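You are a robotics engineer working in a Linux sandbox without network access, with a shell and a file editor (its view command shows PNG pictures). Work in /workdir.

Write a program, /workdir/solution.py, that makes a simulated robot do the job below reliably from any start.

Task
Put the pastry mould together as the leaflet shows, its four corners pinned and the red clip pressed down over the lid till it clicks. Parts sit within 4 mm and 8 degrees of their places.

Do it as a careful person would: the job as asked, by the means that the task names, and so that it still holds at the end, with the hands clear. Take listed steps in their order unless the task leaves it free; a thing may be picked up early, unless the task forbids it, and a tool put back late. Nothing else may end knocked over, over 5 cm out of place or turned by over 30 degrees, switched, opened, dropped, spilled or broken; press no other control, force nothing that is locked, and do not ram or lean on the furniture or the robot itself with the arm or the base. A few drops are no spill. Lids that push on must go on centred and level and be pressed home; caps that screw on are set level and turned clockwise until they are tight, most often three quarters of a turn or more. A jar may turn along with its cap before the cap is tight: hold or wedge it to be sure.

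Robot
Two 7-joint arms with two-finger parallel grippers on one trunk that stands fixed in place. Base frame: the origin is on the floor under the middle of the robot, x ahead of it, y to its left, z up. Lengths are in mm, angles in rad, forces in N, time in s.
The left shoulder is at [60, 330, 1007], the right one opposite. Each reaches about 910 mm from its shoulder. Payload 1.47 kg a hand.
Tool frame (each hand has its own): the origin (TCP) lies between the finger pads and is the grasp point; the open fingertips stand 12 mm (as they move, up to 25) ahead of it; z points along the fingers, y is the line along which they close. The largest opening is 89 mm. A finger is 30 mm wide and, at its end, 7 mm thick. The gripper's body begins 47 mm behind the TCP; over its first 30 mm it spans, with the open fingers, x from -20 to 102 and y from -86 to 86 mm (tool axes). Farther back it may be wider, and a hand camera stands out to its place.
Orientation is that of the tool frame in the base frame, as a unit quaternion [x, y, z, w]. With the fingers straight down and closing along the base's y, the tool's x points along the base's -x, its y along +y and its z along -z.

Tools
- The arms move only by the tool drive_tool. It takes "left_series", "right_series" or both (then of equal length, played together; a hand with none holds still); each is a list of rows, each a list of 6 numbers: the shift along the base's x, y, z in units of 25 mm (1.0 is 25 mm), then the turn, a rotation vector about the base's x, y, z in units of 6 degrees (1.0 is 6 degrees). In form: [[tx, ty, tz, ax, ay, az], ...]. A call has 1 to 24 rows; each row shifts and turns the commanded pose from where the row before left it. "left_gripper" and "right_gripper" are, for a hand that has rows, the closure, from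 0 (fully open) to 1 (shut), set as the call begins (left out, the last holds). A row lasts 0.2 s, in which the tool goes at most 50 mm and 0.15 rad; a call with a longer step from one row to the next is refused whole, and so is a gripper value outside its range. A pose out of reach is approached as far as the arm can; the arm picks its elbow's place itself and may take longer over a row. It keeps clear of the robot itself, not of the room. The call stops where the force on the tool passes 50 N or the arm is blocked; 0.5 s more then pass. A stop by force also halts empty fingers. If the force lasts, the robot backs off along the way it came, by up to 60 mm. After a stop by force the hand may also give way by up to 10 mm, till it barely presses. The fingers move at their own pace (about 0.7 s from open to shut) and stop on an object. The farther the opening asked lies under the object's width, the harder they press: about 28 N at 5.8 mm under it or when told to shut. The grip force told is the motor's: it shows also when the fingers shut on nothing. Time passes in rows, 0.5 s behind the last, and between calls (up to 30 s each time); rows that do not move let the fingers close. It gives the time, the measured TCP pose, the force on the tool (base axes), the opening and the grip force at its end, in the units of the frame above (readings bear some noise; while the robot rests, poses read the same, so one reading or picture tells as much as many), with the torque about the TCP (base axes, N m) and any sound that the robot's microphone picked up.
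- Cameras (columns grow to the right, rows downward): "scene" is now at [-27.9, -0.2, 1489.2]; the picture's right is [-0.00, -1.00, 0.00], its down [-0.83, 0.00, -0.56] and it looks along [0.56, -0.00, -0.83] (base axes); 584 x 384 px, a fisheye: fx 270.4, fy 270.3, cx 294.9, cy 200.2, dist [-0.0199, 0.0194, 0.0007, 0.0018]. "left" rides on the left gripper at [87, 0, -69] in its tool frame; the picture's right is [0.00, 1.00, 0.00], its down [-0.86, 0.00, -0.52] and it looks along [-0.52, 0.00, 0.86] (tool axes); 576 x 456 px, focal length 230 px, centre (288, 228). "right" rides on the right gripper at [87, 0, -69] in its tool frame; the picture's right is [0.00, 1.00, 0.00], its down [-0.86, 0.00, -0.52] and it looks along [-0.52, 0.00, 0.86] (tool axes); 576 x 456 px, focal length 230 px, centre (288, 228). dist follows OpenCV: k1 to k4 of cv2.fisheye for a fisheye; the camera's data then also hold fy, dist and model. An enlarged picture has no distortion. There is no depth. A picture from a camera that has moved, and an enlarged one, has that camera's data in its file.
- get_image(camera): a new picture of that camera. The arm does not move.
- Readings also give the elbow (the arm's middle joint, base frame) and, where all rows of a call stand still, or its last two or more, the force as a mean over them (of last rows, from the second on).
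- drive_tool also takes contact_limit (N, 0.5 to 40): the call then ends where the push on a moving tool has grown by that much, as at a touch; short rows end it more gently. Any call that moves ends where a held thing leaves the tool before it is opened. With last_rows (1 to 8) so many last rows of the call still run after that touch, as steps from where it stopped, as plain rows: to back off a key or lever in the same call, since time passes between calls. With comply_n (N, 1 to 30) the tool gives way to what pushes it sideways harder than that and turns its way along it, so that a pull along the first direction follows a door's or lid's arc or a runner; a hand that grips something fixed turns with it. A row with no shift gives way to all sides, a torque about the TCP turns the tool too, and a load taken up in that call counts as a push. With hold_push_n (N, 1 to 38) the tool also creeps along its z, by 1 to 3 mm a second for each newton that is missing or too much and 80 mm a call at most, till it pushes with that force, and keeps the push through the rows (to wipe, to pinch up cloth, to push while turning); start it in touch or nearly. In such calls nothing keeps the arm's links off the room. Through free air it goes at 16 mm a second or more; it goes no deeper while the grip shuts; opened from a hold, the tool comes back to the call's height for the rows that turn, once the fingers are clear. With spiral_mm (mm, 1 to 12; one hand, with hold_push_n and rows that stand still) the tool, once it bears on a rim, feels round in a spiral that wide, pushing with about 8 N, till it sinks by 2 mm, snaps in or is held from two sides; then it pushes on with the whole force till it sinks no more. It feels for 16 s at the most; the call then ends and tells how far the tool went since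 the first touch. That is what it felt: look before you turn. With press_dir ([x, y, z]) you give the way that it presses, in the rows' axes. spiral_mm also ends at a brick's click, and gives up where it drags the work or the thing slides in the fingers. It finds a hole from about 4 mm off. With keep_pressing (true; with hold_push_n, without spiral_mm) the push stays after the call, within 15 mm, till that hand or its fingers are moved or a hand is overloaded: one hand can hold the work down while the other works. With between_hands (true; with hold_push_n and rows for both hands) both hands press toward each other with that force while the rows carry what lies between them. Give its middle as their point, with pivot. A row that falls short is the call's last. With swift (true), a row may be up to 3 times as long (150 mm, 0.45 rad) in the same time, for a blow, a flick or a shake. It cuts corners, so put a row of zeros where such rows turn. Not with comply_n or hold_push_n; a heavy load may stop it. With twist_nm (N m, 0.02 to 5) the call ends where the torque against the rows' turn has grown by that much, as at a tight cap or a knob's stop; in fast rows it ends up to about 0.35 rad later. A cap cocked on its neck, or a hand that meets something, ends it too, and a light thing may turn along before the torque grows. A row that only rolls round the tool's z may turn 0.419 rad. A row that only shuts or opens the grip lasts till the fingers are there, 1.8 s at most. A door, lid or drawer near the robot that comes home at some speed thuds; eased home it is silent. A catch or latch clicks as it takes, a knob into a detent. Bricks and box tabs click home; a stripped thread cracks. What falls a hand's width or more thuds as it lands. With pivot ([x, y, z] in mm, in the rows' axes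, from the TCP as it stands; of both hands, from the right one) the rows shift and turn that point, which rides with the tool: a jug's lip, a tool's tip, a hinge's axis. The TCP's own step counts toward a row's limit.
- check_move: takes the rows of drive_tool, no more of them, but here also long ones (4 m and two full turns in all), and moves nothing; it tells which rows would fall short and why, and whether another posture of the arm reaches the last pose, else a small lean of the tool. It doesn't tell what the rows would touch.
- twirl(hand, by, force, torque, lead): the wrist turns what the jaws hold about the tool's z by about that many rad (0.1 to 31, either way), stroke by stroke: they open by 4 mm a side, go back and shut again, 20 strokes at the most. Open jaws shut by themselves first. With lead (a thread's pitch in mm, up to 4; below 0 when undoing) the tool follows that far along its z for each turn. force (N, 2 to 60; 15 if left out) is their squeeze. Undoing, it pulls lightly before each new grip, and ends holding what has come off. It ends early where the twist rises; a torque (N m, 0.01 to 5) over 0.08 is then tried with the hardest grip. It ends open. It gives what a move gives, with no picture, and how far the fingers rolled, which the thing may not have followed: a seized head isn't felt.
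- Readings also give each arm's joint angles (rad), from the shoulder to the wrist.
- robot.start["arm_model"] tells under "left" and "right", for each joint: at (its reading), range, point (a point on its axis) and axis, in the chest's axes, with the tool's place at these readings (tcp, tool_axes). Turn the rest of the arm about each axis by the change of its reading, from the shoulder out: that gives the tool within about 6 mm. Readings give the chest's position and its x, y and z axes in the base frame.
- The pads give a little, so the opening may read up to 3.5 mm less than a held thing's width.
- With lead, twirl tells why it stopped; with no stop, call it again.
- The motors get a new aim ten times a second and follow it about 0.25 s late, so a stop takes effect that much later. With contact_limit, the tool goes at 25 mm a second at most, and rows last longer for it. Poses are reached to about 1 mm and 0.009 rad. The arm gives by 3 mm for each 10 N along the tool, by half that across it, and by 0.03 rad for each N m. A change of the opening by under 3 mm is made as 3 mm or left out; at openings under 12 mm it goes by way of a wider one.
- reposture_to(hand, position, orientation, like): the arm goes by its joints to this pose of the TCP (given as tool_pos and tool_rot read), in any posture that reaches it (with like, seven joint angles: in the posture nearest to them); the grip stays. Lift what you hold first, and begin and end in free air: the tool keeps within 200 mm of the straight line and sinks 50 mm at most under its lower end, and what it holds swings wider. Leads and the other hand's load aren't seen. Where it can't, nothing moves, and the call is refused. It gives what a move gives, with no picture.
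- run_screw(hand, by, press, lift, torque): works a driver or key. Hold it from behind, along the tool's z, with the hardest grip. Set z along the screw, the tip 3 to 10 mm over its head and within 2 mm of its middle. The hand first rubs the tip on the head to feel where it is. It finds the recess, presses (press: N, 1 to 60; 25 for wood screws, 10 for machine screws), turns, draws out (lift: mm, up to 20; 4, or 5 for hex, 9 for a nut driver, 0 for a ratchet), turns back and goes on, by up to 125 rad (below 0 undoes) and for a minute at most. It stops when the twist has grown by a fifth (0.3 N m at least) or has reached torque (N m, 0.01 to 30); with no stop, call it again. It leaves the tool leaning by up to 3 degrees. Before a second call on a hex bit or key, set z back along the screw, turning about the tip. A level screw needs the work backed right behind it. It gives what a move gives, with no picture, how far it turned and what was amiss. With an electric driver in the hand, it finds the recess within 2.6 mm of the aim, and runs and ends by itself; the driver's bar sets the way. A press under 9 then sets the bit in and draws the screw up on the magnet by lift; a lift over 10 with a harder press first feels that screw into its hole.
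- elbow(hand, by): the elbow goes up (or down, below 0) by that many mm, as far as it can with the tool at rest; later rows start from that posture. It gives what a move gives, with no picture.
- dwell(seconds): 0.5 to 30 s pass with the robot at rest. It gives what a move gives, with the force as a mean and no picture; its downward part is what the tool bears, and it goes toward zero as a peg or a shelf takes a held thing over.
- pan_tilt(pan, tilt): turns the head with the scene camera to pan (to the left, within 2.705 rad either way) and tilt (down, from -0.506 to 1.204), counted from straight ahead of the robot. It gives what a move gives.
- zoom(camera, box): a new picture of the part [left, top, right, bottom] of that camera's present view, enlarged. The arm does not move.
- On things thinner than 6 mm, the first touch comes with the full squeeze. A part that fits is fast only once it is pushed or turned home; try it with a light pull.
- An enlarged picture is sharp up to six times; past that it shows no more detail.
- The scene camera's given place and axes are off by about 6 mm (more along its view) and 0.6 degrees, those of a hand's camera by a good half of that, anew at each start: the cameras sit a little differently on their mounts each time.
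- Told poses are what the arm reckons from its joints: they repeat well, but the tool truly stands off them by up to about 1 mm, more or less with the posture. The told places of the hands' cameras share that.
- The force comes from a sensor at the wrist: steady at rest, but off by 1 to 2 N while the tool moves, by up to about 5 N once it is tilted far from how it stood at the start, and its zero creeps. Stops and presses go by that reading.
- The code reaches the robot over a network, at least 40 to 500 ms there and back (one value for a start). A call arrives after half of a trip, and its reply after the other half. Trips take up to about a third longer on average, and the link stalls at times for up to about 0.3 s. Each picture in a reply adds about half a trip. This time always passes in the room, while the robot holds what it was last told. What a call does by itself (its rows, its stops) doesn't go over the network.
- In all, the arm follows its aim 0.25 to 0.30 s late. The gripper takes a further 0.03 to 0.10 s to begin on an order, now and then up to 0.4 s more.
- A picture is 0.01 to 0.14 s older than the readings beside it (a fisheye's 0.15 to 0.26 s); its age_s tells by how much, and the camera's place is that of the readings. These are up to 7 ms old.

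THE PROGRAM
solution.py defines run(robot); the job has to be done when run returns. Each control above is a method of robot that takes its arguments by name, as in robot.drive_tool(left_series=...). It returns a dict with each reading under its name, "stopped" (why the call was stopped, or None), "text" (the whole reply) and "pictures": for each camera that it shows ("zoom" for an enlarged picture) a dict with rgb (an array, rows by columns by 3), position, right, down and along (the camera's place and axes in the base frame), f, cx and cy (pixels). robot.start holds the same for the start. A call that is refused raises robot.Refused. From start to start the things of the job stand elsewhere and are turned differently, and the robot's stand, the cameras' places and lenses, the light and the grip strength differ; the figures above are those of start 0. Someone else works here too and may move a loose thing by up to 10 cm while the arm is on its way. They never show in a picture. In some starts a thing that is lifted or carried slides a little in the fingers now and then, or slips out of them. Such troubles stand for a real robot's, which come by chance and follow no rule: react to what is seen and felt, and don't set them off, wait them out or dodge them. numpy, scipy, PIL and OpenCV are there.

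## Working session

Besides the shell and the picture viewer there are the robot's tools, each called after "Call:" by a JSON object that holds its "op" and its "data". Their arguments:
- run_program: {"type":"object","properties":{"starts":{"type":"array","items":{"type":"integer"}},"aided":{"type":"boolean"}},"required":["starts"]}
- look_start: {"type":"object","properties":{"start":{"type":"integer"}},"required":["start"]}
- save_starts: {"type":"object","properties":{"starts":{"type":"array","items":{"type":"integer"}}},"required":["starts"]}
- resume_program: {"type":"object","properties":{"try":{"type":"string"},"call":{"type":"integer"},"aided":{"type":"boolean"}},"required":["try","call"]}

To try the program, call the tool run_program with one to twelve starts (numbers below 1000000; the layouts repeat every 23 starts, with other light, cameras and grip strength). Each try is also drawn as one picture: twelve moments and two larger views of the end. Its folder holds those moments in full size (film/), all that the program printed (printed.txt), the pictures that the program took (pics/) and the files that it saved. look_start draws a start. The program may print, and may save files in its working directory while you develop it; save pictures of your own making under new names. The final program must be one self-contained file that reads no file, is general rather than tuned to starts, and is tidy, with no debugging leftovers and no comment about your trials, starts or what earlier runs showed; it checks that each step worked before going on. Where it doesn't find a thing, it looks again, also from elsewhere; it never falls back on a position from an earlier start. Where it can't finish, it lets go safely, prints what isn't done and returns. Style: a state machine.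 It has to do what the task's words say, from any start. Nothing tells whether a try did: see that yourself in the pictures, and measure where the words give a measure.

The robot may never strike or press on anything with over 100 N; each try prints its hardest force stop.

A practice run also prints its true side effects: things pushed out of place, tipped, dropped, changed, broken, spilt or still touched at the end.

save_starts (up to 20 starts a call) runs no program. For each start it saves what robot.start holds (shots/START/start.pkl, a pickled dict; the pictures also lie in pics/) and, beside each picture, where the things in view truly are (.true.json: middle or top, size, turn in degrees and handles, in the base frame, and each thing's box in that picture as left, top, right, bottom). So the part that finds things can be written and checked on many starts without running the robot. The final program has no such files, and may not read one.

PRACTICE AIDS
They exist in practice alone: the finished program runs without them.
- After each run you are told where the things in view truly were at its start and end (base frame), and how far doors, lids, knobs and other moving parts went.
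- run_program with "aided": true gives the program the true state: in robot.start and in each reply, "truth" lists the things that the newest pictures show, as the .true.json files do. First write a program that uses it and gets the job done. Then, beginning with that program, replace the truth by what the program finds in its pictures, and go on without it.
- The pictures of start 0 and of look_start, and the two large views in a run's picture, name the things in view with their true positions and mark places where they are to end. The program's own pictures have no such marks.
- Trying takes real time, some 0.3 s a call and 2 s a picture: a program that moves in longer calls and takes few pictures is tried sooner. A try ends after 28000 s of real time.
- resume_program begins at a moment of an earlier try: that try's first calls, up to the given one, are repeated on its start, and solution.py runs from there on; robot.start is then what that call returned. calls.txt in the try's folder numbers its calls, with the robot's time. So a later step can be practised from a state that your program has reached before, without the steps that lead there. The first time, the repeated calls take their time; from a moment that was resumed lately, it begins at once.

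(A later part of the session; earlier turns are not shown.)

```bash
cd /workdir && ls && wc -l dev/src/*.py && cat dev/build.py && cat dev/ed.py
```

```text
backup
data
dev
pics
runs
shots
solution.py
start0
tools_truth.py
    84 dev/src/00_base.py
    72 dev/src/10_kin.py
   308 dev/src/20_shapes.py
   268 dev/src/30_fit.py
   340 dev/src/40_search.py
   394 dev/src/50_robot.py
   270 dev/src/60_plan.py
   659 dev/src/70_job.py
  2395 total
import glob,sys
parts=sorted(glob.glob('/workdir/dev/src/*.py'))
src=''.join(open(p).read() for p in parts)
for e in sys.argv[1:]: src+='\n\n'+open(e).read()
open('/workdir/solution.py','w').write(src.rstrip()+'\n')
compile(src,'solution.py','exec')
print(len(src.splitlines()),'lines')
def sub(p,a,b):
    import glob
    p=glob.glob('/workdir/dev/src/%s*'%p)[0] if len(p)==2 else p
    s=open(p).read(); assert s.count(a)==1,(p,a,s.count(a)); open(p,'w').write(s.replace(a,b))
def cut(p,a,z,b):
    """replace from a up to (not including) z"""
    import glob
    p=glob.glob('/workdir/dev/src/%s*'%p)[0] if len(p)==2 else p
    s=open(p).read(); assert s.count(a)==1,(p,a,s.count(a)); i=s.index(a); j=s.index(z,i+1) if z else len(s); open(p,'w').write(s[:i]+b+s[j:])
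```

```bash
cd /workdir && cat dev/src/70_job.py
```

```text
# ---------------------------------------------------------------- the mould

SEATED = np.array([0.8, 0.8, 0.3, 0.4 * DEG, 0.4 * DEG, 0.5 * DEG])
MOST_SHIFT, MOST_TURN = 3.4, 6


class Place:
    """A part's place in the mould.

    seat is its pose on the sole, and stations are the stops on the way in, as shifts from the seat.
    Lower than gate over the seat, it has found its way. It rests on the places in needs.
    """

    def __init__(self, shape, seat, stations, gate, needs=()):
        self.shape, self.seat, self.stations, self.gate, self.needs = shape, seat, stations, gate, needs
        self.part = None

    def goal(self, sole):
        """Where the part belongs; a round one goes through the holes as they truly stand."""
        T = sole.T @ self.seat
        if self.shape.symmetry or not all(need.part for need in self.needs):
            return T
        holes = [min(apply(need.part.T, HOLES[need.shape]), key=lambda hole: np.linalg.norm(hole - T[:3, 3]))
                 for need in self.needs]
        slope = (holes[0] - holes[-1])[:2] / max(holes[0][2] - holes[-1][2], 1)
        axis = np.array([*(slope / max(1, np.linalg.norm(slope) / 0.055)), 1])
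        return frame(holes[0] + axis * (T[2, 3] - holes[0][2]), T[:3, 1], axis)

    def misfit(self, part, sole):
        """The part's shift (in the seat's axes) and turn in degrees from where it belongs."""
        off = inv(self.goal(sole)) @ part.T
        shift = apply(off, part.shape.centre) - part.shape.centre
        if not part.shape.symmetry:
            return shift, tilt_of(off)
        return shift, min(apart(off, symmetry)[1] for symmetry in symmetries(part.shape))

    def holds(self, part, sole):
        if part.shape is not self.shape:
            return False
        shift, angle = self.misfit(part, sole)
        return angle < MOST_TURN and np.linalg.norm(shift * (1, 1, 0.7)) < MOST_SHIFT

    def track(self, part, sole, views, others, heights=(0,)):
        """Find the part in or near this place. Gives how well the pictures bear it out."""
        goal, shifts = self.goal(sole), np.arange(-5, 6)
        if part.shape.symmetry:
            goal = min((goal @ symmetry for symmetry in symmetries(part.shape)), key=lambda T: apart(T, part.T)[1])
            part.T = between(squared(part, self.seat, sole.T[2, 3]), goal, 2)[0]
        else:
            part.T = goal
        moves = [grid(part.T, Z, shifts if part.shape.symmetry else [0], shifts, shifts, heights)]
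        if part.shape in (LONG, SHORT):
            moves.append(grid(part.T, Z, (-1, 0, 1), np.arange(-45, 46), (-1, 0, 1)))
        return refit(views, part, np.concatenate(moves), others, SEATED)


def leaflet_steps(sole):
    """The places in the leaflet's order; of those alike, the far ones first."""
    def far_first(places):
        return sorted(places, key=lambda place: -place.goal(sole)[0, 3])

    longs = [Place(LONG, turn(Z, a) @ pose((0, 35, FLOOR)), [(0, 0, 55), (0, 0, 9)], 2.1) for a in (0, 180)]
    shorts = [Place(SHORT, turn(Z, a) @ pose((0, 90, FLOOR)), [(0, 4, 100), (0, 4, 9), (0, 0.3, 7)], 2.1,
                    longs) for a in (90, 270)]
    pins = []
    for short, x in itertools.product(shorts, (-41.5, 41.5)):
        seat = short.seat @ pose((x, 6.5, 10))
        long = longs[0] if seat[1, 3] > 0 else longs[1]
        pins.append(Place(PIN, seat, [(0, 0, 85), (0, 0, 60)], 14, (short, long)))
    lid = Place(LID, pose((0, 0, FLOOR + WALL_HEIGHT - 6.3)), [(0, 0, 60), (0, 0, 26)], 3.2, longs + shorts)
    clip = Place(CLIP, pose((0, 0, FLOOR)), [(0, 0, 110), (0, 0, 10)], 3.6, [lid])
    chimneys = [Place(CHIMNEY, lid.seat @ pose((x, 0, -5)), [(0, 0, 55), (0, 0, 20)], 6, [lid])
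                for x in (-60, 60)]
    return far_first(longs) + shorts + far_first(pins) + [lid, clip] + chimneys


# ---------------------------------------------------------------- the job

PARTS = {SOLE: 1, LID_BOARD: 1, WALL_BOARD: 1, LID: 1, CLIP: 1, LONG: 2, SHORT: 2, PIN: 4, CHIMNEY: 2}
ASIDE = {SOLE: ((), ()), LONG: ((0,), (92, -90)), SHORT: ((0,), (93, -86)), PIN: ((90,), ()), LID: ((0,), (180,)),
         CLIP: ((0,), (90,)), CHIMNEY: ((0, 180), (86,))}
WHOLE_TOP, NEAR = ((230, -520), (930, 700)), 190
MOST_ATTEMPTS, MOST_SURVEYS, MOST_TROUBLES = 14, 5, 30
NUDGES = (0, 0), (0, 0), (0.9, 0), (-0.9, 0), (0, 0.9), (0, -0.9)


class Impasse(Exception):
    """Trying again has not helped."""


class Job:
    """The state machine: each state does its work, checks it and returns the next state."""

    def __init__(self, robot):
        self.rig = Rig(robot)
        self.planner = Planner(self.rig)
        self.places, self.doubted = [], []
        self.place = self.part = self.pick = self.arm = None
        self.goals = self.goal = self.meeting = self.sole_way = None
        self.is_aside = self.clicked = False
        self.surveys = self.troubles = 0
        self.attempts = collections.Counter()

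    def run(self):
        state = self.begin
        while state:
            try:
                state = state()
            except Trouble as trouble:
                print(f"Looking again: {trouble}.")
                self.troubles += 1
                state = self.recover if self.troubles < MOST_TROUBLES else self.give_up
            except Impasse:
                state = self.give_up

    # -- what is known

    def all_of(self, shape):
        return [thing for thing in self.rig.things if thing.shape is shape]

    def missing(self, shape):
        return PARTS[shape] - len(self.all_of(shape))

    def without(self, thing):
        return [other for other in self.rig.things if other is not thing]

    @property
    def sole(self):
        return self.all_of(SOLE)[0]

    @property
    def seated(self):
        return [place.part for place in self.places if place.part]

    @property
    def loose(self):
        return [thing for thing in self.rig.things if thing.shape in TIPS and thing not in self.seated]

    @property
    def riders(self):
        """The loose things that lie on the sole or in the mould, the highest first."""
        level = self.sole.T[2, 3] + 3
        return sorted((thing for thing in self.loose
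                       if distances(thing.skin * (1, 1, 0) + level * Z, [self.sole]).min() < 1),
                      key=lambda thing: -thing.centre[2])

    def confirm(self, thing, views):
        """Fit the thing to new pictures where it was last seen. Gives its merit, or 0 if it is not there."""
        others = self.without(thing)
        worth, fitted = polish(views, thing.shape, thing.T, others, self.rig.table)
        if worth < enough(thing.shape) or any(other.shape is thing.shape and same(other, fitted) for other in others):
            return 0
        settle(views, fitted, others, self.rig.table)
        thing.T = fitted.T if thing.shape.symmetry else levelled(fitted.T, thing.T)
        return worth

    def is_gone(self, thing, views, share=0.6):
        """Whether the pictures show the thing's place well, but not the thing."""
        return (agreement(views, thing, self.rig.things)[1] > 60
                and best_fit(views, thing.shape, [thing.T], self.without(thing))[0][0]
                < share * enough(thing.shape))

    def watch_mould(self, views, held=None, spread=None):
        """Fit the mould, and a part held over it, to new pictures. Gives the parts that seem amiss."""
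        sole, places = self.sole, [place for place in self.places if place.part]
        for place in places:
            place.track(place.part, sole, views, self.without(place.part))
        things, spreads = [sole] + self.seated, [None] + [SEATED] * len(places)
        if held:
            things, spreads = things + [held], spreads + [spread]
        fit(views, things, (2, 1.5, 1.2, 1.2), spreads, wobble=True)
        if self.is_gone(sole, views):
            return [sole]
        return [place.part for place in places
                if not place.holds(place.part, sole) or self.is_gone(place.part, views, 0.85)]

    def gauge(self, arm, views, over_mould=False):
        """Measure how the hand holds its part. Over the mould, gives the parts that seem amiss."""
        part = arm.held
        spread = np.kron(np.eye(2), arm.T[:3, :3]) * (1.5, 0.6, 1.2, 0.5 * DEG, 1.5 * DEG, 0.5 * DEG)
        pad, others = arm.T @ pose((0, 0, tip_ahead(arm.gap) - 8)), self.without(part)
        near = grid(pad, Y, np.arange(-6, 6.1, 0.75), np.arange(-6, 7), [0], np.arange(-4, 7))
        far = grid(pad, Y, np.arange(-45, 45.1, 1.5), np.arange(-12, 13, 1.5), [0], np.arange(-3, 17, 1.5))
        sag = grid(pad @ pose((0, 0, 6)), X, np.arange(-36, 36.1, 1.5), np.arange(-4, 5), [0], np.arange(-2, 4))
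        moves = np.concatenate([near, far] if over_mould else [near, far, sag])
        if refit(views, part, moves, others, spread) < (0.6 if over_mould else 0.9) * enough(part.shape):
            raise Trouble(f"the {part.shape.name} is not seen in the hand")
        amiss = self.watch_mould(views, part, spread) if over_mould else []
        arm.hold = inv(arm.T) @ part.T
        return amiss

    def take_stock(self, views, low, high, bar=sure):
        """Bring the list of things up to date within this part of the worktop."""
        rig, relief = self.rig, Relief(views, self.rig.table, low, high)
        on_sole, doubtful = [inv(self.sole.T) @ part.T for part in self.seated], []
        for shape in PARTS:
            for thing in self.all_of(shape):
                inside = ((thing.centre[:2] > low) & (thing.centre[:2] < high)).all()
                if not inside or thing in self.seated or agreement(views, thing, rig.things)[1] < 40:
                    continue
                if self.confirm(thing, views) > (bar if shape in TIPS else enough)(shape):
                    continue
                if shape is SOLE and self.places:
                    self.follow_sole(find(relief, SOLE, 1, self.all_of(LEAFLET), rests(SOLE), bar(SOLE)), on_sole)
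                else:
                    rig.things.remove(thing)
                    doubtful.append(thing)
            if shape is SOLE and self.places:
                self.unseat(self.watch_mould(views))
        for shape in filter(self.missing, PARTS):
            hints = [thing.T for thing in doubtful if thing.shape is shape] + self.hints(shape)
            rig.things += find(relief, shape, self.missing(shape), rig.things, rests(shape), bar(shape), hints)
        rig.things += [thing for thing in doubtful if thing.shape in BASES[1:] and self.missing(thing.shape)]
        self.reseat()

    def rummage(self, views, point):
        """Search round the point for missing parts that lean on something or lie on top of it."""
        rig, shapes = self.rig, list(filter(self.missing, TIPS))
        relief = shapes and Relief(views, rig.table, point[:2] - NEAR, point[:2] + NEAR)
        for shape in shapes:
            rig.things += find(relief, shape, self.missing(shape), rig.things, leanings(shape), sure(shape) + 0.03)
        self.reseat()

    def hints(self, shape):
        """Poses in and just over the shape's empty places."""
        return [shifted(place.goal(self.sole), height * Z) for place in self.places for height in (0, 9, 18)
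                if place.shape is shape and not place.part]

    def reseat(self):
        for place, part in itertools.product(self.places, self.loose):
            if not place.part and place.holds(part, self.sole) and (part.shape is not CLIP or self.clicked):
                place.part = part

    def follow_sole(self, found, on_sole):
        """The sole was moved, with what stood on it."""
        for T in (sole.T for sole in found):
            self.sole.T = T if T[:3, 0] @ self.sole.T[:3, 0] > 0 else T @ turn(Z, 180)
            for part, relative in zip(self.seated, on_sole):
                part.T = self.sole.T @ relative

    def unseat(self, parts):
        for place in self.places:
            if place.part in parts:
                place.part = None

    def free_spots(self, part, rest, clear):
        """Poses on the bare worktop for the part, the roomy ones that both arms reach first."""
        rig, worktop, others = self.rig, self.rig.worktop, self.without(part)
        if part.shape is not SOLE and not self.places:
            others += [Thing(SOLE, T) for T in self.sites()]
        spots = np.array(list(itertools.product(range(300, 661, 10), range(-360, 461, 20), [rig.table])))
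        outline = apply(rest, part.shape.skin)
        points = spots[:, None] + outline[np.unique(np.rint(outline[:, :2] / 12), axis=0, return_index=True)[1]]
        inset = worktop.inset(points).min(1)
        room = np.minimum(*(worktop.clearance(points, [thing for thing in others if (thing.shape in BASES[1:]) == low])
                            .min(1) + 25 * low for low in (False, True)))
        far = [np.linalg.norm((points - arm.chain.shoulder)[..., :2], axis=2).max(1) for arm in rig.arms]
        cost = (np.maximum(0, np.maximum(*far) - 620) / (25 if part.shape is SOLE else 120)
                + np.maximum(0, np.minimum(*far) - 560) / 40
                + np.maximum(0, 130 - inset) / 45 + np.maximum(0, 70 - room) / 15)
        return [pose(spots[k]) @ rest for k in np.argsort(cost) if inset[k] > 22 and room[k] > clear]

    def sites(self):
        """Where the sole is best laid: crosswise, and where both arms reach all of it."""
        return [min((T @ symmetry for symmetry in symmetries(SOLE)), key=lambda T: apart(T, self.sole.T)[1])
                for T in self.free_spots(self.sole, turn(Z, 90), 30)[:1]]

    def aside(self, part, choice):
        """Poses in which the part may be put down for a new grip: upright as first choice, lying as second."""
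        shape = part.shape
        return [T for tip in ASIDE[shape][choice] for yaw in range(0, 360 if tip else shape.symmetry or 45, 45)
                for T in self.free_spots(part, turn(Z, yaw) @ resting(shape, tip), 40)[:50:25]]

    # -- looking

    def begin(self):
        for arm in self.rig.arms:
            arm.open(FULL_GAP)
            arm.park()
        self.rig.face_worktop()
        return self.survey

    def survey(self):
        """Look over the whole worktop, from other sides each time."""
        rig, swerve = self.rig, (0, 30, -30, 15)[self.surveys % 4]
        self.surveys += 1
        if self.surveys > MOST_SURVEYS:
            raise Impasse
        for arm in rig.arms:
            arm.park()
        views = [rig.glance((570, y + swerve, rig.table), 290) for y in (430, 80, -270)]
        for arm, lines in ((rig.left, (560, 380, 200)), (rig.right, (-300, -50))):
            arm.open(FULL_GAP)
            for y, yaw in zip(lines, (110, 250, 110)):
                views += arm.inspect((490, y + swerve, rig.table), 240, [yaw + swerve], 420, 0)
            for y in lines[::-1]:
                views += arm.inspect((760, y + swerve, rig.table), 240, [180 + swerve], 430, -12)
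            arm.park()
        if rig.worktop is None and not self.first_sight(views):
< truncated lines 300-343 >
...ews, point[:2] - NEAR, point[:2] + NEAR)
        self.rummage(views, point)
        return self.survey if any(map(self.missing, PARTS)) else self.choose

    def calibrate(self):
        """Line all three cameras up on the sole where it now lies."""
        rig, sole, views = self.rig, self.sole, []
        for arm in (self.arm, rig.other(self.arm)):
            arm.open(FULL_GAP)
            for yaw, distance, slant in ((90, 170, 30), (180, 330, 10), (270, 170, 30), (arm.sign * 40, 260, 20)):
                views += arm.inspect(sole.centre, 140, [yaw], distance, slant)
            arm.park()
        views += [rig.glance(sole.centre)] + [rig.glance((570, y, rig.table), 290) for y in (430, -270)]
        bases = [thing for thing in rig.things if thing.shape in BASES]
        for base in bases:
            base.T = squared(base, np.eye(4), rig.table)
        fit(views, bases, (8, 6, 4, 3, 2, 2, 1.5, 1.5, 1.5), [FLAT] * len(bases), self.loose, True, True)
        if merit(views, sole, rig.things) < enough(SOLE):
            raise Trouble("the sole is not where it was put")
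        self.places = leaflet_steps(sole)
        return self.choose

    def mould_views(self):
        half = self.part.shape.radius + 30
        return [self.arm.look(self.part.centre - 0.3 * half * Z, half), self.rig.glance(self.sole.centre + 50 * Z)]

    # -- deciding

    def attempt(self):
        self.attempts[self.place] += 1
        if self.attempts[self.place] > MOST_ATTEMPTS:
            raise Impasse

    def choose(self):
        """Pick the next part, and the way to take it."""
        if not self.all_of(SOLE):
            return self.survey
        if not self.places:
            return self.prepare
        self.place = place = next((place for place in self.places if not place.part), None)
        if place is None:
            return self.finish
        self.attempt()
        for later in self.places:
            if later.part and not all(need.part for need in later.needs):
                later.part = None
        goal, riders = place.goal(self.sole), self.riders
        strays = [thing for thing in riders if thing.shape is not place.shape]
        if self.plan(strays, None):
            return self.approach
        parts = [thing for thing in self.loose if thing.shape is place.shape]
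        parts.sort(key=lambda part: np.linalg.norm(part.centre - goal[:3, 3]))
        if not parts:
            return self.survey
        first = [part for part in parts if part in riders]
        return self.approach if self.plan(first, [goal]) or self.plan(parts, [goal]) else self.make_room(parts)

    def prepare(self):
        """Clear the sole, and lay it crosswise where both arms reach all of it."""
        sole = self.sole
        self.attempt()
        if self.riders:
            return self.approach if self.plan(self.riders, None) else self.make_room(self.riders)
        return self.approach if self.plan([sole], self.sites()) else self.make_room([sole])

    def make_room(self, parts):
        """No grip was found: put aside what lies on the parts or nearest to them, or else look again."""
        def gap(thing):
            return min(distances(part.skin[::3], [thing], 80).min() for part in parts)

        near = sorted((thing for thing in self.loose if thing not in parts and gap(thing) < 45), key=gap)
        if self.plan(near, None) or self.plan(parts, None, covered=True):
            return self.approach
        self.part = parts[0]
        raise Trouble(f"no hand can take the {self.part.shape.name}")

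    def plan(self, parts, goals, covered=False):
        """Find a grip on one of the parts that leads to the goals (None: aside), the plainest way first."""
        planner = self.planner

        def direct(pick):
            option = planner.place(pick.arm, self.part, inv(pick.grip.T), pick.grip.width, self.goals)
            return option and option[0]

        def passed(pick):
            return planner.meeting(pick.arm, self.part, inv(pick.grip.T), pick.grip.width, self.goals) and 0.0

        parts = [part for part in parts if covered or not planner.covers(part)]
        for stage, onward, self.part in itertools.product(range(3), (direct, passed), parts):
            self.is_aside = stage > 0
            self.goals = self.aside(self.part, stage - 1) if self.is_aside else goals
            self.pick = self.goals and planner.pick(self.part, onward)
            if self.pick:
                return True
        return False

    # -- handling

    def approach(self):
        """Go over the part and see that it, and what stands round it, is still there."""
        rig, part, pick = self.rig, self.part, self.pick
        self.arm = arm = pick.arm
        self.planner.failed.append(pick.tool(part))
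        rig.other(arm).park()
        views = []
        if tilt_of(part.T) > 10 or part.shape is SOLE:
            views += arm.inspect(part.centre, part.shape.radius + 25, (120, 240), 220)
        arm.open(pick.gap)
        arm.travel(backed(pick.tool(part), HOVER))
        views += [arm.look(part.centre, part.shape.radius + 25), rig.glance(part.centre, 200)]
        before = part.T
        if not self.confirm(part, views):
            rig.things.remove(part)
            raise Trouble(f"the {part.shape.name} is not where it was")
        for thing in self.loose:
            if thing is not part and thing not in self.doubted and self.is_gone(thing, views[-1:]):
                self.doubted.append(thing)
                raise Trouble(f"the {thing.shape.name} is not where it was")
        if apart(before, part.T)[1] > 25 or self.planner.opening(pick, part, 0.5) is None:
            return self.choose
        return self.grasp

    def grasp(self):
        rig, arm, part, pick = self.rig, self.arm, self.part, self.pick
        grip, tool = pick.grip, pick.tool(part)
        arm.open(min(pick.gap, self.planner.opening(pick, part, 0.5)))
        arm.drive(backed(tool, 45))
        touched = arm.feel(backed(tool, -9 if grip.feel else 0), 16 if grip.feel else 6)
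        short = (inv(tool) @ arm.T)[2, 3]
        if touched and short < (-7 if grip.feel else -3.5):
            raise Trouble(f"the hand met something on its way to the {part.shape.name}")
        felt = arm.height(arm.T) - FLOOR
        if touched and part.shape is SOLE and abs(felt) < 2.5:
            rig.table += felt
        if touched:
            arm.drive(backed(arm.aim, 0.5 + max(0, tip_ahead(grip.width) - tip_ahead(arm.gap))
                             + (arm.gap - grip.width) / 4 * abs(math.sin(grip.skew * DEG))))
        arm.seize(part, grip)
        if part.shape is SOLE:
            arm.drive(shifted(arm.aim, 28 * Z), 6)
        elif arm.drive(shifted(arm.aim, LIFT * Z), 5, 8):
            raise Trouble(f"the {part.shape.name} is stuck")
        self.planner.failed.pop()
        return self.carry

    def carry(self):
        """With the part in hand: on to its goal, or to the other hand."""
        arm, part, planner = self.arm, self.part, self.planner
        option = planner.place(arm, part, arm.hold, arm.width, self.goals)
        if option:
            self.goal = option[1]
            return self.set_down if self.is_aside or part.shape is SOLE else self.insert
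        self.meeting = planner.meeting(arm, part, arm.hold, arm.width, self.goals)
        if self.meeting:
            return self.hand_over
        raise Trouble(f"the {part.shape.name} cannot be set down as it is held")

    def hand_over(self):
        rig, part, giver = self.rig, self.part, self.arm
        taker, (give, grip) = rig.other(giver), self.meeting
        half = part.shape.radius + 20
        giver.travel(give)
        views, before = [giver.look(part.centre, half), rig.glance(part.centre)], giver.hold
        self.gauge(giver, views)
        if apart(before, giver.hold)[1] > 6:
            self.attempt()
            return self.carry
        taker.open(grip.gaps[0])
        taker.travel(backed(part.T @ grip.T, HOVER))
        self.gauge(giver, views + [taker.look(part.centre, half)])
        tool = part.T @ grip.T
        taker.drive(backed(tool, 50))
        if taker.feel(tool, 6) and apart(taker.T, tool)[0] > 4:
            taker.drive(backed(tool, HOVER))
            raise Trouble(f"the {taker.side} hand met something at the {part.shape.name}")
        taker.seize(part, grip)
        self.arm = taker
        giver.let_go()
        giver.park()
        return self.carry

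    def set_down(self):
        """Put the part on the bare worktop."""
        arm, part = self.arm, self.part
        arm.travel(shifted(self.goal, 30 * Z) @ inv(arm.hold))
        if part.shape is not SOLE:
            self.gauge(arm, [arm.look(part.centre, part.shape.radius + 25), self.rig.glance(part.centre)])
            arm.drive(shifted(self.goal, 20 * Z) @ inv(arm.hold), 5, 5)
        arm.feel(shifted(self.goal, -8 * Z) @ inv(arm.hold), 16, 7 if part.shape is SOLE else 3)
        arm.let_go()
        return self.calibrate if part.shape is SOLE else self.seek

    def tool_at(self, shift):
        """The tool's pose with the part shifted so from its place."""
        goal = self.place.goal(self.sole)
        relabel = min(symmetries(self.part.shape), key=lambda symmetry: apart(goal @ symmetry, self.goal)[1])
        return goal @ pose(shift) @ relabel @ inv(self.arm.hold)

    def line_up(self, station):
        """Measure the part against the mould, and bring it to the station."""
        arm, part, doubts = self.arm, self.part, 0
        for _ in range(4):
            amiss = [thing for thing in self.gauge(arm, self.mould_views(), True) if thing not in self.doubted]
            doubts = doubts + 1 if amiss else 0
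            if doubts == 2:
                self.doubted += amiss
                raise Trouble(f"the {amiss[0].shape.name} has left its place")
            off, turned = apart(part.T, self.tool_at(station) @ arm.hold)
            if turned > 3 and not self.planner.place(arm, part, arm.hold, arm.width, self.goals):
                raise Trouble(f"the {part.shape.name} has slid too far in the hand")
            arm.drive(self.tool_at(station), 4, 4)
            if off < 2 and turned < 1.5 and not amiss:
                return

    def insert(self):
        """Bring the part down into its place, measuring it against the mould at each station."""
        arm, part, place = self.arm, self.part, self.place
        arm.travel(self.tool_at(place.stations[0]))
        self.line_up(place.stations[0])
        for station in place.stations[1:]:
            if arm.drive(self.tool_at(station), 4, 4):
                raise Trouble(f"the {part.shape.name} met something over its place")
            self.line_up(station)
        last = place.stations[-1]
        for nudge in NUDGES:
            arm.trim(self.tool_at((*nudge, last[2])), arm.hold[:3, 3])
            arm.drive(self.tool_at((*nudge, -4)), 1, 2)
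            height = place.misfit(part, self.sole)[0][2]
            if height < place.gate:
                if height > 2 and part.shape is not CLIP:
                    arm.drive(self.tool_at((*nudge, -3)), 1, 5)
                return self.press if part.shape is CLIP else self.release
            arm.drive(self.tool_at((*nudge, last[2])), 3)
            self.line_up(last)
        raise Trouble(f"the {part.shape.name} does not go into its place")

    def press(self):
        """Push the clip down till it clicks; if nothing is heard, a light pull tells whether it holds."""
        arm = self.arm
        self.clicked = any(arm.push_down(force) for force in (10, 18, 28, 38))
        arm.drive(shifted(arm.aim, -0.5 * Z + arm.read("ft_force")[2] * 0.1 * Z), 1)
        if not self.clicked:
            arm.drive(shifted(arm.aim, 2 * Z), 1)
            self.clicked = arm.drive(shifted(arm.aim, 12 * Z), 0.5, 4)
            if not self.clicked:
                return self.insert
        return self.release

    def release(self):
        """Let go, and see that the part sits as it should."""
        part, place = self.part, self.place
        self.arm.let_go()
        views = self.mould_views()
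        worth = place.track(part, self.sole, views, self.without(part), np.arange(-12, 25, 1.5))
        if worth < 0.8 * enough(part.shape) or not place.holds(part, self.sole):
            raise Trouble(f"the {part.shape.name} is not seen in its place")
        place.part, self.doubted, self.surveys = part, [], 1
        if self.watch_mould(views):
            raise Trouble("the mould seems to have been disturbed")
        return self.choose

    # -- trouble and the end

    def recover(self):
        """Put down what is held, draw back and look again."""
        for arm in sorted(self.rig.arms, key=lambda arm: arm.held is not None):
            if arm.held and self.rig.other(arm).held is not arm.held:
                self.put_away(arm)
            elif arm.held:
                arm.let_go()
            elif arm.height(arm.T) < 125:
                arm.open(max(arm.gap, 14))
                arm.draw_back()
        return self.seek if self.part and self.rig.worktop else self.survey

    def put_away(self, arm):
        """Set the held part on a free spot, as well as the hold allows; what is stuck stays."""
        self.part = part = arm.held
        rise = min(25, TRAVEL_HEIGHTS[0] - arm.height(arm.aim))
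        if rise < 1 or not arm.drive(shifted(arm.aim, rise * Z), 1.5, 4):
            as_held = self.free_spots(part, laid(part.shape, part.T), 30)[:60:6]
            for goals in (self.aside(part, 0), self.aside(part, 1), as_held):
                option = self.planner.place(arm, part, arm.hold, arm.width, goals)
                route = option and arm.route(shifted(option[1], 30 * Z) @ inv(arm.hold))
                if route:
                    arm.follow(route)
                    break
            arm.feel(shifted(arm.aim, Z * (self.rig.table - 10 - part.skin[:, 2].min())), 25, 3)
        arm.let_go()

    def finish(self):
        """Look the finished mould over from all sides."""
        arm, middle = self.arm, self.sole.centre + 55 * Z
        arm.open(FULL_GAP)
        views = arm.inspect(middle, 130, (90, 180, 270), 260, 30)
        arm.park()
        amiss = self.watch_mould(views + [self.rig.glance(middle)])
        if amiss:
            self.part = amiss[0]
            raise Trouble(f"the {self.part.shape.name} has left its place")
        print("The mould is put together.")

    def give_up(self):
        """Let go safely and tell what is left to do."""
        for arm in self.rig.arms:
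            try:
                if arm.held:
                    self.put_away(arm)
                arm.park()
            except Trouble as trouble:
                print(f"The {arm.side} arm stays where it is: {trouble}.")
        left = [place.shape.name for place in self.places if not place.part]
        print("Not done:", ", ".join(left) if self.places else "the whole mould")


def run(robot):
    Job(robot).run()
```

```bash
cd /workdir && sed -n 280,335p dev/src/70_job.py; cat dev/hook.py; cat dev/drop.py
```

```text
        self.rig.face_worktop()
        return self.survey

    def survey(self):
        """Look over the whole worktop, from other sides each time."""
        rig, swerve = self.rig, (0, 30, -30, 15)[self.surveys % 4]
        self.surveys += 1
        if self.surveys > MOST_SURVEYS:
            raise Impasse
        for arm in rig.arms:
            arm.park()
        views = [rig.glance((570, y + swerve, rig.table), 290) for y in (430, 80, -270)]
        for arm, lines in ((rig.left, (560, 380, 200)), (rig.right, (-300, -50))):
            arm.open(FULL_GAP)
            for y, yaw in zip(lines, (110, 250, 110)):
                views += arm.inspect((490, y + swerve, rig.table), 240, [yaw + swerve], 420, 0)
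            for y in lines[::-1]:
                views += arm.inspect((760, y + swerve, rig.table), 240, [180 + swerve], 430, -12)
            arm.park()
        if rig.worktop is None and not self.first_sight(views):
            return self.survey
        self.take_stock(views, *WHOLE_TOP, sure if self.surveys < 3 else enough)
        for base in [thing for thing in rig.things if thing.shape in BASES]:
            self.rummage(views, base.centre)
        return self.choose

    def first_sight(self, views):
        """Line the cameras up on the sole and the boards, and find the worktop's edges and the leaflet."""
        rig = self.rig
        for mount in (rig.head, rig.left.mount, rig.right.mount):
            mount.balance([view for view in views if view.mount is mount], rig.table)
        relief = Relief(views, rig.table, *WHOLE_TOP)
        bases = [Thing(shape, T) for shape, count in ((SOLE, 1), (WALL_BOARD, 2))
                 for _, T in relief.search(shape, np.eye(4), count)]
        fit(views, bases, (16, 14, 12, 8, 6, 4, 3), [FLAT] * 3, calibrate=True)
        for board in bases[1:]:
            board.T = best_fit(views, WALL_BOARD, [board.T, board.T @ turn(Z, 90)], [])[0][1].T
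        fit(views, bases, (4, 3, 2, 2, 1.5, 1.5), [FLAT] * 3, calibrate=True)
        if min(merit(views, base) for base in bases) < 0.25:
            return False

        def fittings(T):
            (plain, few), (fitted, many) = (agreement(views, Thing(shape, T)) for shape in BASES[1:])
            return (fitted * many - plain * few) / (many - few + 1)

        lid_board = Thing(LID_BOARD, max((board.T @ turn(Z, a) for board in bases[1:] for a in (0, 180)),
                                         key=fittings))
        wall_board = max(bases[1:], key=lambda board: np.linalg.norm(board.centre - lid_board.centre))
        rig.worktop = Worktop(relief)
        del relief
        back = Relief(views, rig.table, lid_board.centre[:2] + (135, -300), lid_board.centre[:2] + (330, 300))
        rig.things = [bases[0], lid_board, wall_board, find_leaflet(back)]
        return True

    def seek(self):
        """Look closely round the place where the part was last; if anything is missing, everywhere."""
# ---- dev only: logging
import time as _t, pickle as _pk
np.set_printoptions(precision=1,suppress=True,linewidth=200)
_LOG=open('log.txt','w'); _VIEWS=[]
def _log(*a): print(*a,file=_LOG,flush=True)
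class _S: n=0; job=None; truth={}; sounds=[]; stock={}
_TN={'mould sole':SOLE,'long mould wall':LONG,'short mould wall':SHORT,'corner pin':PIN,'mould lid':LID,'pastry chimney':CHIMNEY,'lid clip':CLIP}
_call=Rig.call
def call(self,control,**a):
    _S.n+=1
    try: r=_call(self,control,**a)
    except Refusal:
        _S.n-=1; _log('     REFUSED',control,*((np.round(self.readings[a['hand']+'_joint angles'],2).tolist(),np.round(a['like'],2).tolist()) if 'like' in a else ())); raise
    if control=='zoom' and r.get('truth'): _S.truth[_S.n]=r['truth']
    snd=['| '+l for l in r['text'].split('\n') if 'heard' in l.lower() or 'sound' in l.lower()]
    if control in('drive_tool','reposture_to') :
        h=a.get('hand') or ('left' if 'left_series' in a else 'right')
        _log('     #%d %.0fs %s %s n%s %s'%(_S.n,r['clock'],control[:5],h[0],len(a.get(h+'_series',[])),{k:v for k,v in a.items() if k in('contact_limit','hold_push_n')} or ''),r[h+'_tool_pos'],'F',r[h+'_ft_force'],'gap',r[h+'_finger_gap'],('TOUCH' if 'as was asked' in r['stopped'] else 'STOP '+r['stopped'][:150]) if r['stopped'] else '',*snd)
    elif snd: _log('     #%d'%_S.n,*snd)
    return r
Rig.call=call
_zoom=Rig.zoom
def zoom(self,camera,mount,*a):
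    v=_zoom(self,camera,mount,*a); v.n=_S.n; v.cam=camera; return v
Rig.zoom=zoom
def _desc(th): return '%s %s yaw %.1f tilt %.1f'%(th.shape.name,th.centre,yaw_of(th.T),tilt_of(th.T))
def _dump(tag,views,things):
    _VIEWS.append((tag,_S.n,[(v.n,v.cam,v.T,v.told,v.mount.wood,[(next(k for k,s in (('fore',FOREARM),('upper',UPPER_ARM),(None,h.shape)) if s is h.shape) or round(2*abs(h.shape.solids[0].T[1,3])-6.5),h.T) for h in v.hands]) for v in views],[(t.shape.name,t.T.copy()) for t in things if hasattr(t.shape,'name')]))
    _pk.dump(_VIEWS,open('fits.pkl','wb'))
def _wrap(name):
    f=getattr(Job,name)
    def g(self,*a,**k):
        _S.job=self; t=_t.process_time()
        if name in _SAVE: _save(self,name)
        if name in('release','press'): _log('  height',self.part.shape.name,self.place.misfit(self.part,self.sole)[0])
        _log('== %s #%d'%(name,_S.n),self.part.shape.name if self.part else '')
        try: r=f(self,*a,**k)
        except Trouble as e: _log('!! TROUBLE',e); raise
        if name in('choose','prepare') and r==self.approach:
            p=self.pick; _log('  plan',_desc(self.part),p.arm.side,'w',p.grip.width,'gap',p.gap,'skew',p.grip.skew,'feel',p.grip.feel,'lean %.0f cost %.1f'%(lean_of(p.tool(self.part)),p.cost),'aside',self.is_aside,'%.1fs'%(_t.process_time()-t))
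        if name in('calibrate','survey'): _log('  table %.1f'%self.rig.table,*[np.r_[m.error[:3],m.error[3:]/DEG*10] for m in(self.rig.head,self.rig.left.mount,self.rig.right.mount)],_desc(self.sole) if self.all_of(SOLE) else '')
        if name=='finish':
            for p in self.places:
                if p.part: _log('  final',p.shape.name,*p.misfit(p.part,self.sole))
        return r
    setattr(Job,name,g)
for _n in 'survey seek calibrate prepare choose approach grasp carry hand_over set_down insert press release recover finish give_up put_away'.split():
    if hasattr(Job,_n): _wrap(_n)
_bf=best_fit
def best_fit(views,shape,guesses,others,spread=None):
    r=_bf(views,shape,guesses,others,spread); _S.bf=[round(m,2) for m,_ in r[:3]]; return r
_confirm=Job.confirm
def confirm(self,thing,views):
    b=thing.T; r=_confirm(self,thing,views); _log('  confirm',_desc(thing),'moved %.1f %.1f'%apart(b,thing.T),*_S.bf,r); _dump('confirm',views,self.rig.things); return r
Job.confirm=confirm
_gone=Job.is_gone
def is_gone(self,thing,views,*a):
    _S.bf=None; r=_gone(self,thing,views,*a)
    if _S.bf and _S.bf[0]<0.33: _log('  gone?',_desc(thing),*_S.bf,r)
    return r
Job.is_gone=is_gone
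_gauge=Job.gauge
def gauge(self,arm,views,mould=False):
    b=arm.hold
    try: r=_gauge(self,arm,views,mould)
    finally: _dump('gauge',views,self.rig.things)
    d=arm.hold@inv(b); c=apply(b,arm.held.shape.centre)
    _log('  gauge #%d'%_S.n,'d',apply(d,c)-c,rotvec(d[:3,:3])/DEG,'m %.2f'%merit(views,arm.held,self.rig.things),'sole %.2f'%merit(views,self.sole,self.rig.things) if mould else '',*(self.place.misfit(arm.held,self.sole)[:1] if mould else ()),'wob',*[np.r_[v.error[:3],v.error[3:]/DEG*10] for v in views if mould])
    return r
Job.gauge=gauge
_rum=Job.rummage
def rummage(self,views,point):
    if len(views)<9: return
    old=list(self.rig.things); _rum(self,views,point)
    for th in self.rig.things:
        if th not in old: _log('  ** rummaged',_desc(th),'%.2f'%merit(views,th,self.rig.things))
Job.rummage=rummage
_stock=Job.take_stock
def take_stock(self,views,low,high,*a):
    old=list(self.rig.things); t0=_t.process_time(); _stock(self,views,low,high,*a)
    if len(views)<9: _rum(self,views,(np.r_[low,0]+np.r_[high,1520])/2)
    for th in self.rig.things:
        if th not in old: _log('  found',_desc(th),'%.2f'%merit(views,th,self.rig.things))
    for th in old:
        if th not in self.rig.things: _log('  lost',_desc(th))
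    tr={(t['name'],*t['centre']):t for v in views for t in _S.truth.get(v.n,[]) if t['name'] in _TN}
    _S.stock[_S.n]=(list(tr.values()),low,high,[(t.shape.name,t.T.copy()) for t in old if hasattr(t.shape,'name')]); _pk.dump(_S.stock,open('truth.pkl','wb'))
    for t in tr.values():
        if not((np.array(t['centre'][:2])>low)&(np.array(t['centre'][:2])<high)).all(): continue
        c=[th for th in self.rig.things if th.shape is _TN[t['name']]]; th=min(c,key=lambda th:np.linalg.norm(th.centre-t['centre'])) if c else None
        if not th or np.linalg.norm(th.centre-t['centre'])>6 or abs(tilt_of(th.T)-t['tilt'])>8: _log('  ** WRONG',t['name'],t['centre'],t['yaw'],t['tilt'],'<>',th and _desc(th))
    _log("  stock %.0fs"%(_t.process_time()-t0)); _dump('stock',views,self.rig.things)
Job.take_stock=take_stock
_mv=Job.mould_views
def mould_views(self):
    v=_mv(self); _S.mv=v; return v
Job.mould_views=mould_views
_rel=Job.release
def release(self):
    try: return _rel(self)
    finally: _dump('release',_S.mv,self.rig.things); _log('  misfit',*self.place.misfit(self.part,self.sole),'OK' if self.place.part else 'NOT OK','m %.2f'%merit(_S.mv,self.part,self.rig.things))
Job.release=release

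_wm=Job.watch_mould
def watch_mould(self,views,*a):
    b={id(p):p.centre for p in self.seated}; r=_wm(self,views,*a)
    for pl in self.places:
        if pl.part and (pl.part in r or np.linalg.norm(pl.part.centre-b[id(pl.part)])>1.5): _log('  watch',_desc(pl.part),pl.part.centre-b[id(pl.part)],*pl.misfit(pl.part,self.sole),'m %.2f'%merit(views,pl.part,self.rig.things),'AMISS' if pl.part in r else '')
    if not a: _dump('watch',views,self.rig.things)
    return r
Job.watch_mould=watch_mould
_mf=Job.tool_at
import os as _os
_SAVE='choose approach grasp carry insert press release recover finish survey'.split()
_SH={s.name:s for s in (SOLE,LONG,SHORT,PIN,LID,CHIMNEY,CLIP,WALL_BOARD,LID_BOARD,LEAFLET)}; _SH['unseen']=UNSEEN
class _P(_pk.Pickler):
    def persistent_id(s,o):
        if o is _S.job.rig.robot: return 'robot'
        if isinstance(o,type) and globals().get(o.__name__) is o and not o.__module__.startswith(('numpy','scipy')): return 'cls'+o.__name__
        if isinstance(o,Shape): return o.name
        if o is UNSEEN: return 'unseen'
        if isinstance(o,np.ndarray) and o.ndim==3 and o.dtype==np.uint8: return 'img%d,%d'%o.shape[:2]
def _save(job,name):
    _os.makedirs('st',exist_ok=True)
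    try:
        with open('st/%d_%s.pkl'%(_S.n,name),'wb') as f: _P(f).dump(job)
    except Exception as e: _log('save failed',repr(e))
def _load(path,robot):
    class U(_pk.Unpickler):
        def persistent_load(s,k):
            if k=='robot': return robot
            if k.startswith('cls'): return globals()[k[3:]]
            if k.startswith('img'): return np.zeros((*map(int,k[3:].split(',')),3),np.uint8)
            return _SH[k]
        def find_class(s,m,n): return globals()[n] if n in globals() and isinstance(globals()[n],type) and not m.startswith(('numpy','scipy')) else super().find_class(m,n)
    return U(open(path,'rb')).load()
def _resume(robot,path):
    job=_load(path,robot); n,name=_os.path.basename(path)[:-4].split('_',1); _S.n=int(n); _S.job=job
    for k,v in vars(Job.__new__(Job)).items(): job.__dict__.setdefault(k,v)
    job.rig.readings.update({k:v for k,v in robot.start.items() if k!='pictures'})
    return job,name
# ---- dev only: forced drops; start//1000: 0 none, 1 sole+walls, 2 pins, 3 lid/clip/chimneys without pins
import re as _re
_START=int(_re.findall(r'\d+',_os.getcwd())[-1]); _MODE=_START//1000; _RND=np.random.default_rng(_START)
_QUOTA={0:{},1:{SOLE:2,LONG:1,SHORT:2},2:{PIN:2},3:{LID:3,CLIP:2,CHIMNEY:1}}[_MODE]; _DROPS={}
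if _MODE: MOST_TROUBLES=40
_follow=Arm.follow
def follow(self,route):
    job=_S.job; long=[k for k,(w,q) in enumerate(route) if len(w)>3]
    key=self.held and (self.held.shape,id(job.place))
    if self.held and len(route)>1: _log('  route',[(len(w),q is not None) for w,q in route],'h %.0f'%max(self.height(T) for w,_ in route for T in w))
    if not self.held or not long or _DROPS.get(key,0)>=_QUOTA.get(self.held.shape,0) or _RND.random()<.15:
        _follow(self,route)
        if self.held and long: _log('  posture off %.2f'%np.abs(self.q-self.chain.postures([self.T])[0][0]).max())
        return
    _DROPS[key]=_DROPS.get(key,0)+1; k=long[0]; _follow(self,route[:k]); part=self.held; way=route[k][0]
    u=_RND.integers(1,len(way)); self.play(way[:u]); w=self.width; _log('  ** forced drop %d/%d'%(u,len(way)),_desc(part)); self.held=None; self.rig.things.remove(part)
    try: self.play(way[u:u+2],**{self.side+'_gripper':float(max(0,1-(w+14)/FULL_GAP))})
    except Trouble: pass
    raise Trouble(f"the {part.shape.name} slipped (forced)")
Arm.follow=follow
_steps=leaflet_steps
def leaflet_steps(sole):
    keep={0:TIPS,1:(LONG,SHORT),2:(LONG,SHORT,PIN),3:(LONG,SHORT,LID,CLIP,CHIMNEY)}[_MODE]
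    return [p for p in _steps(sole) if p.shape in keep]
_choose=Job.choose
def choose(self):
    return self.give_up if self.rig.readings['clock']>1700 else _choose(self)
Job.choose=choose
```

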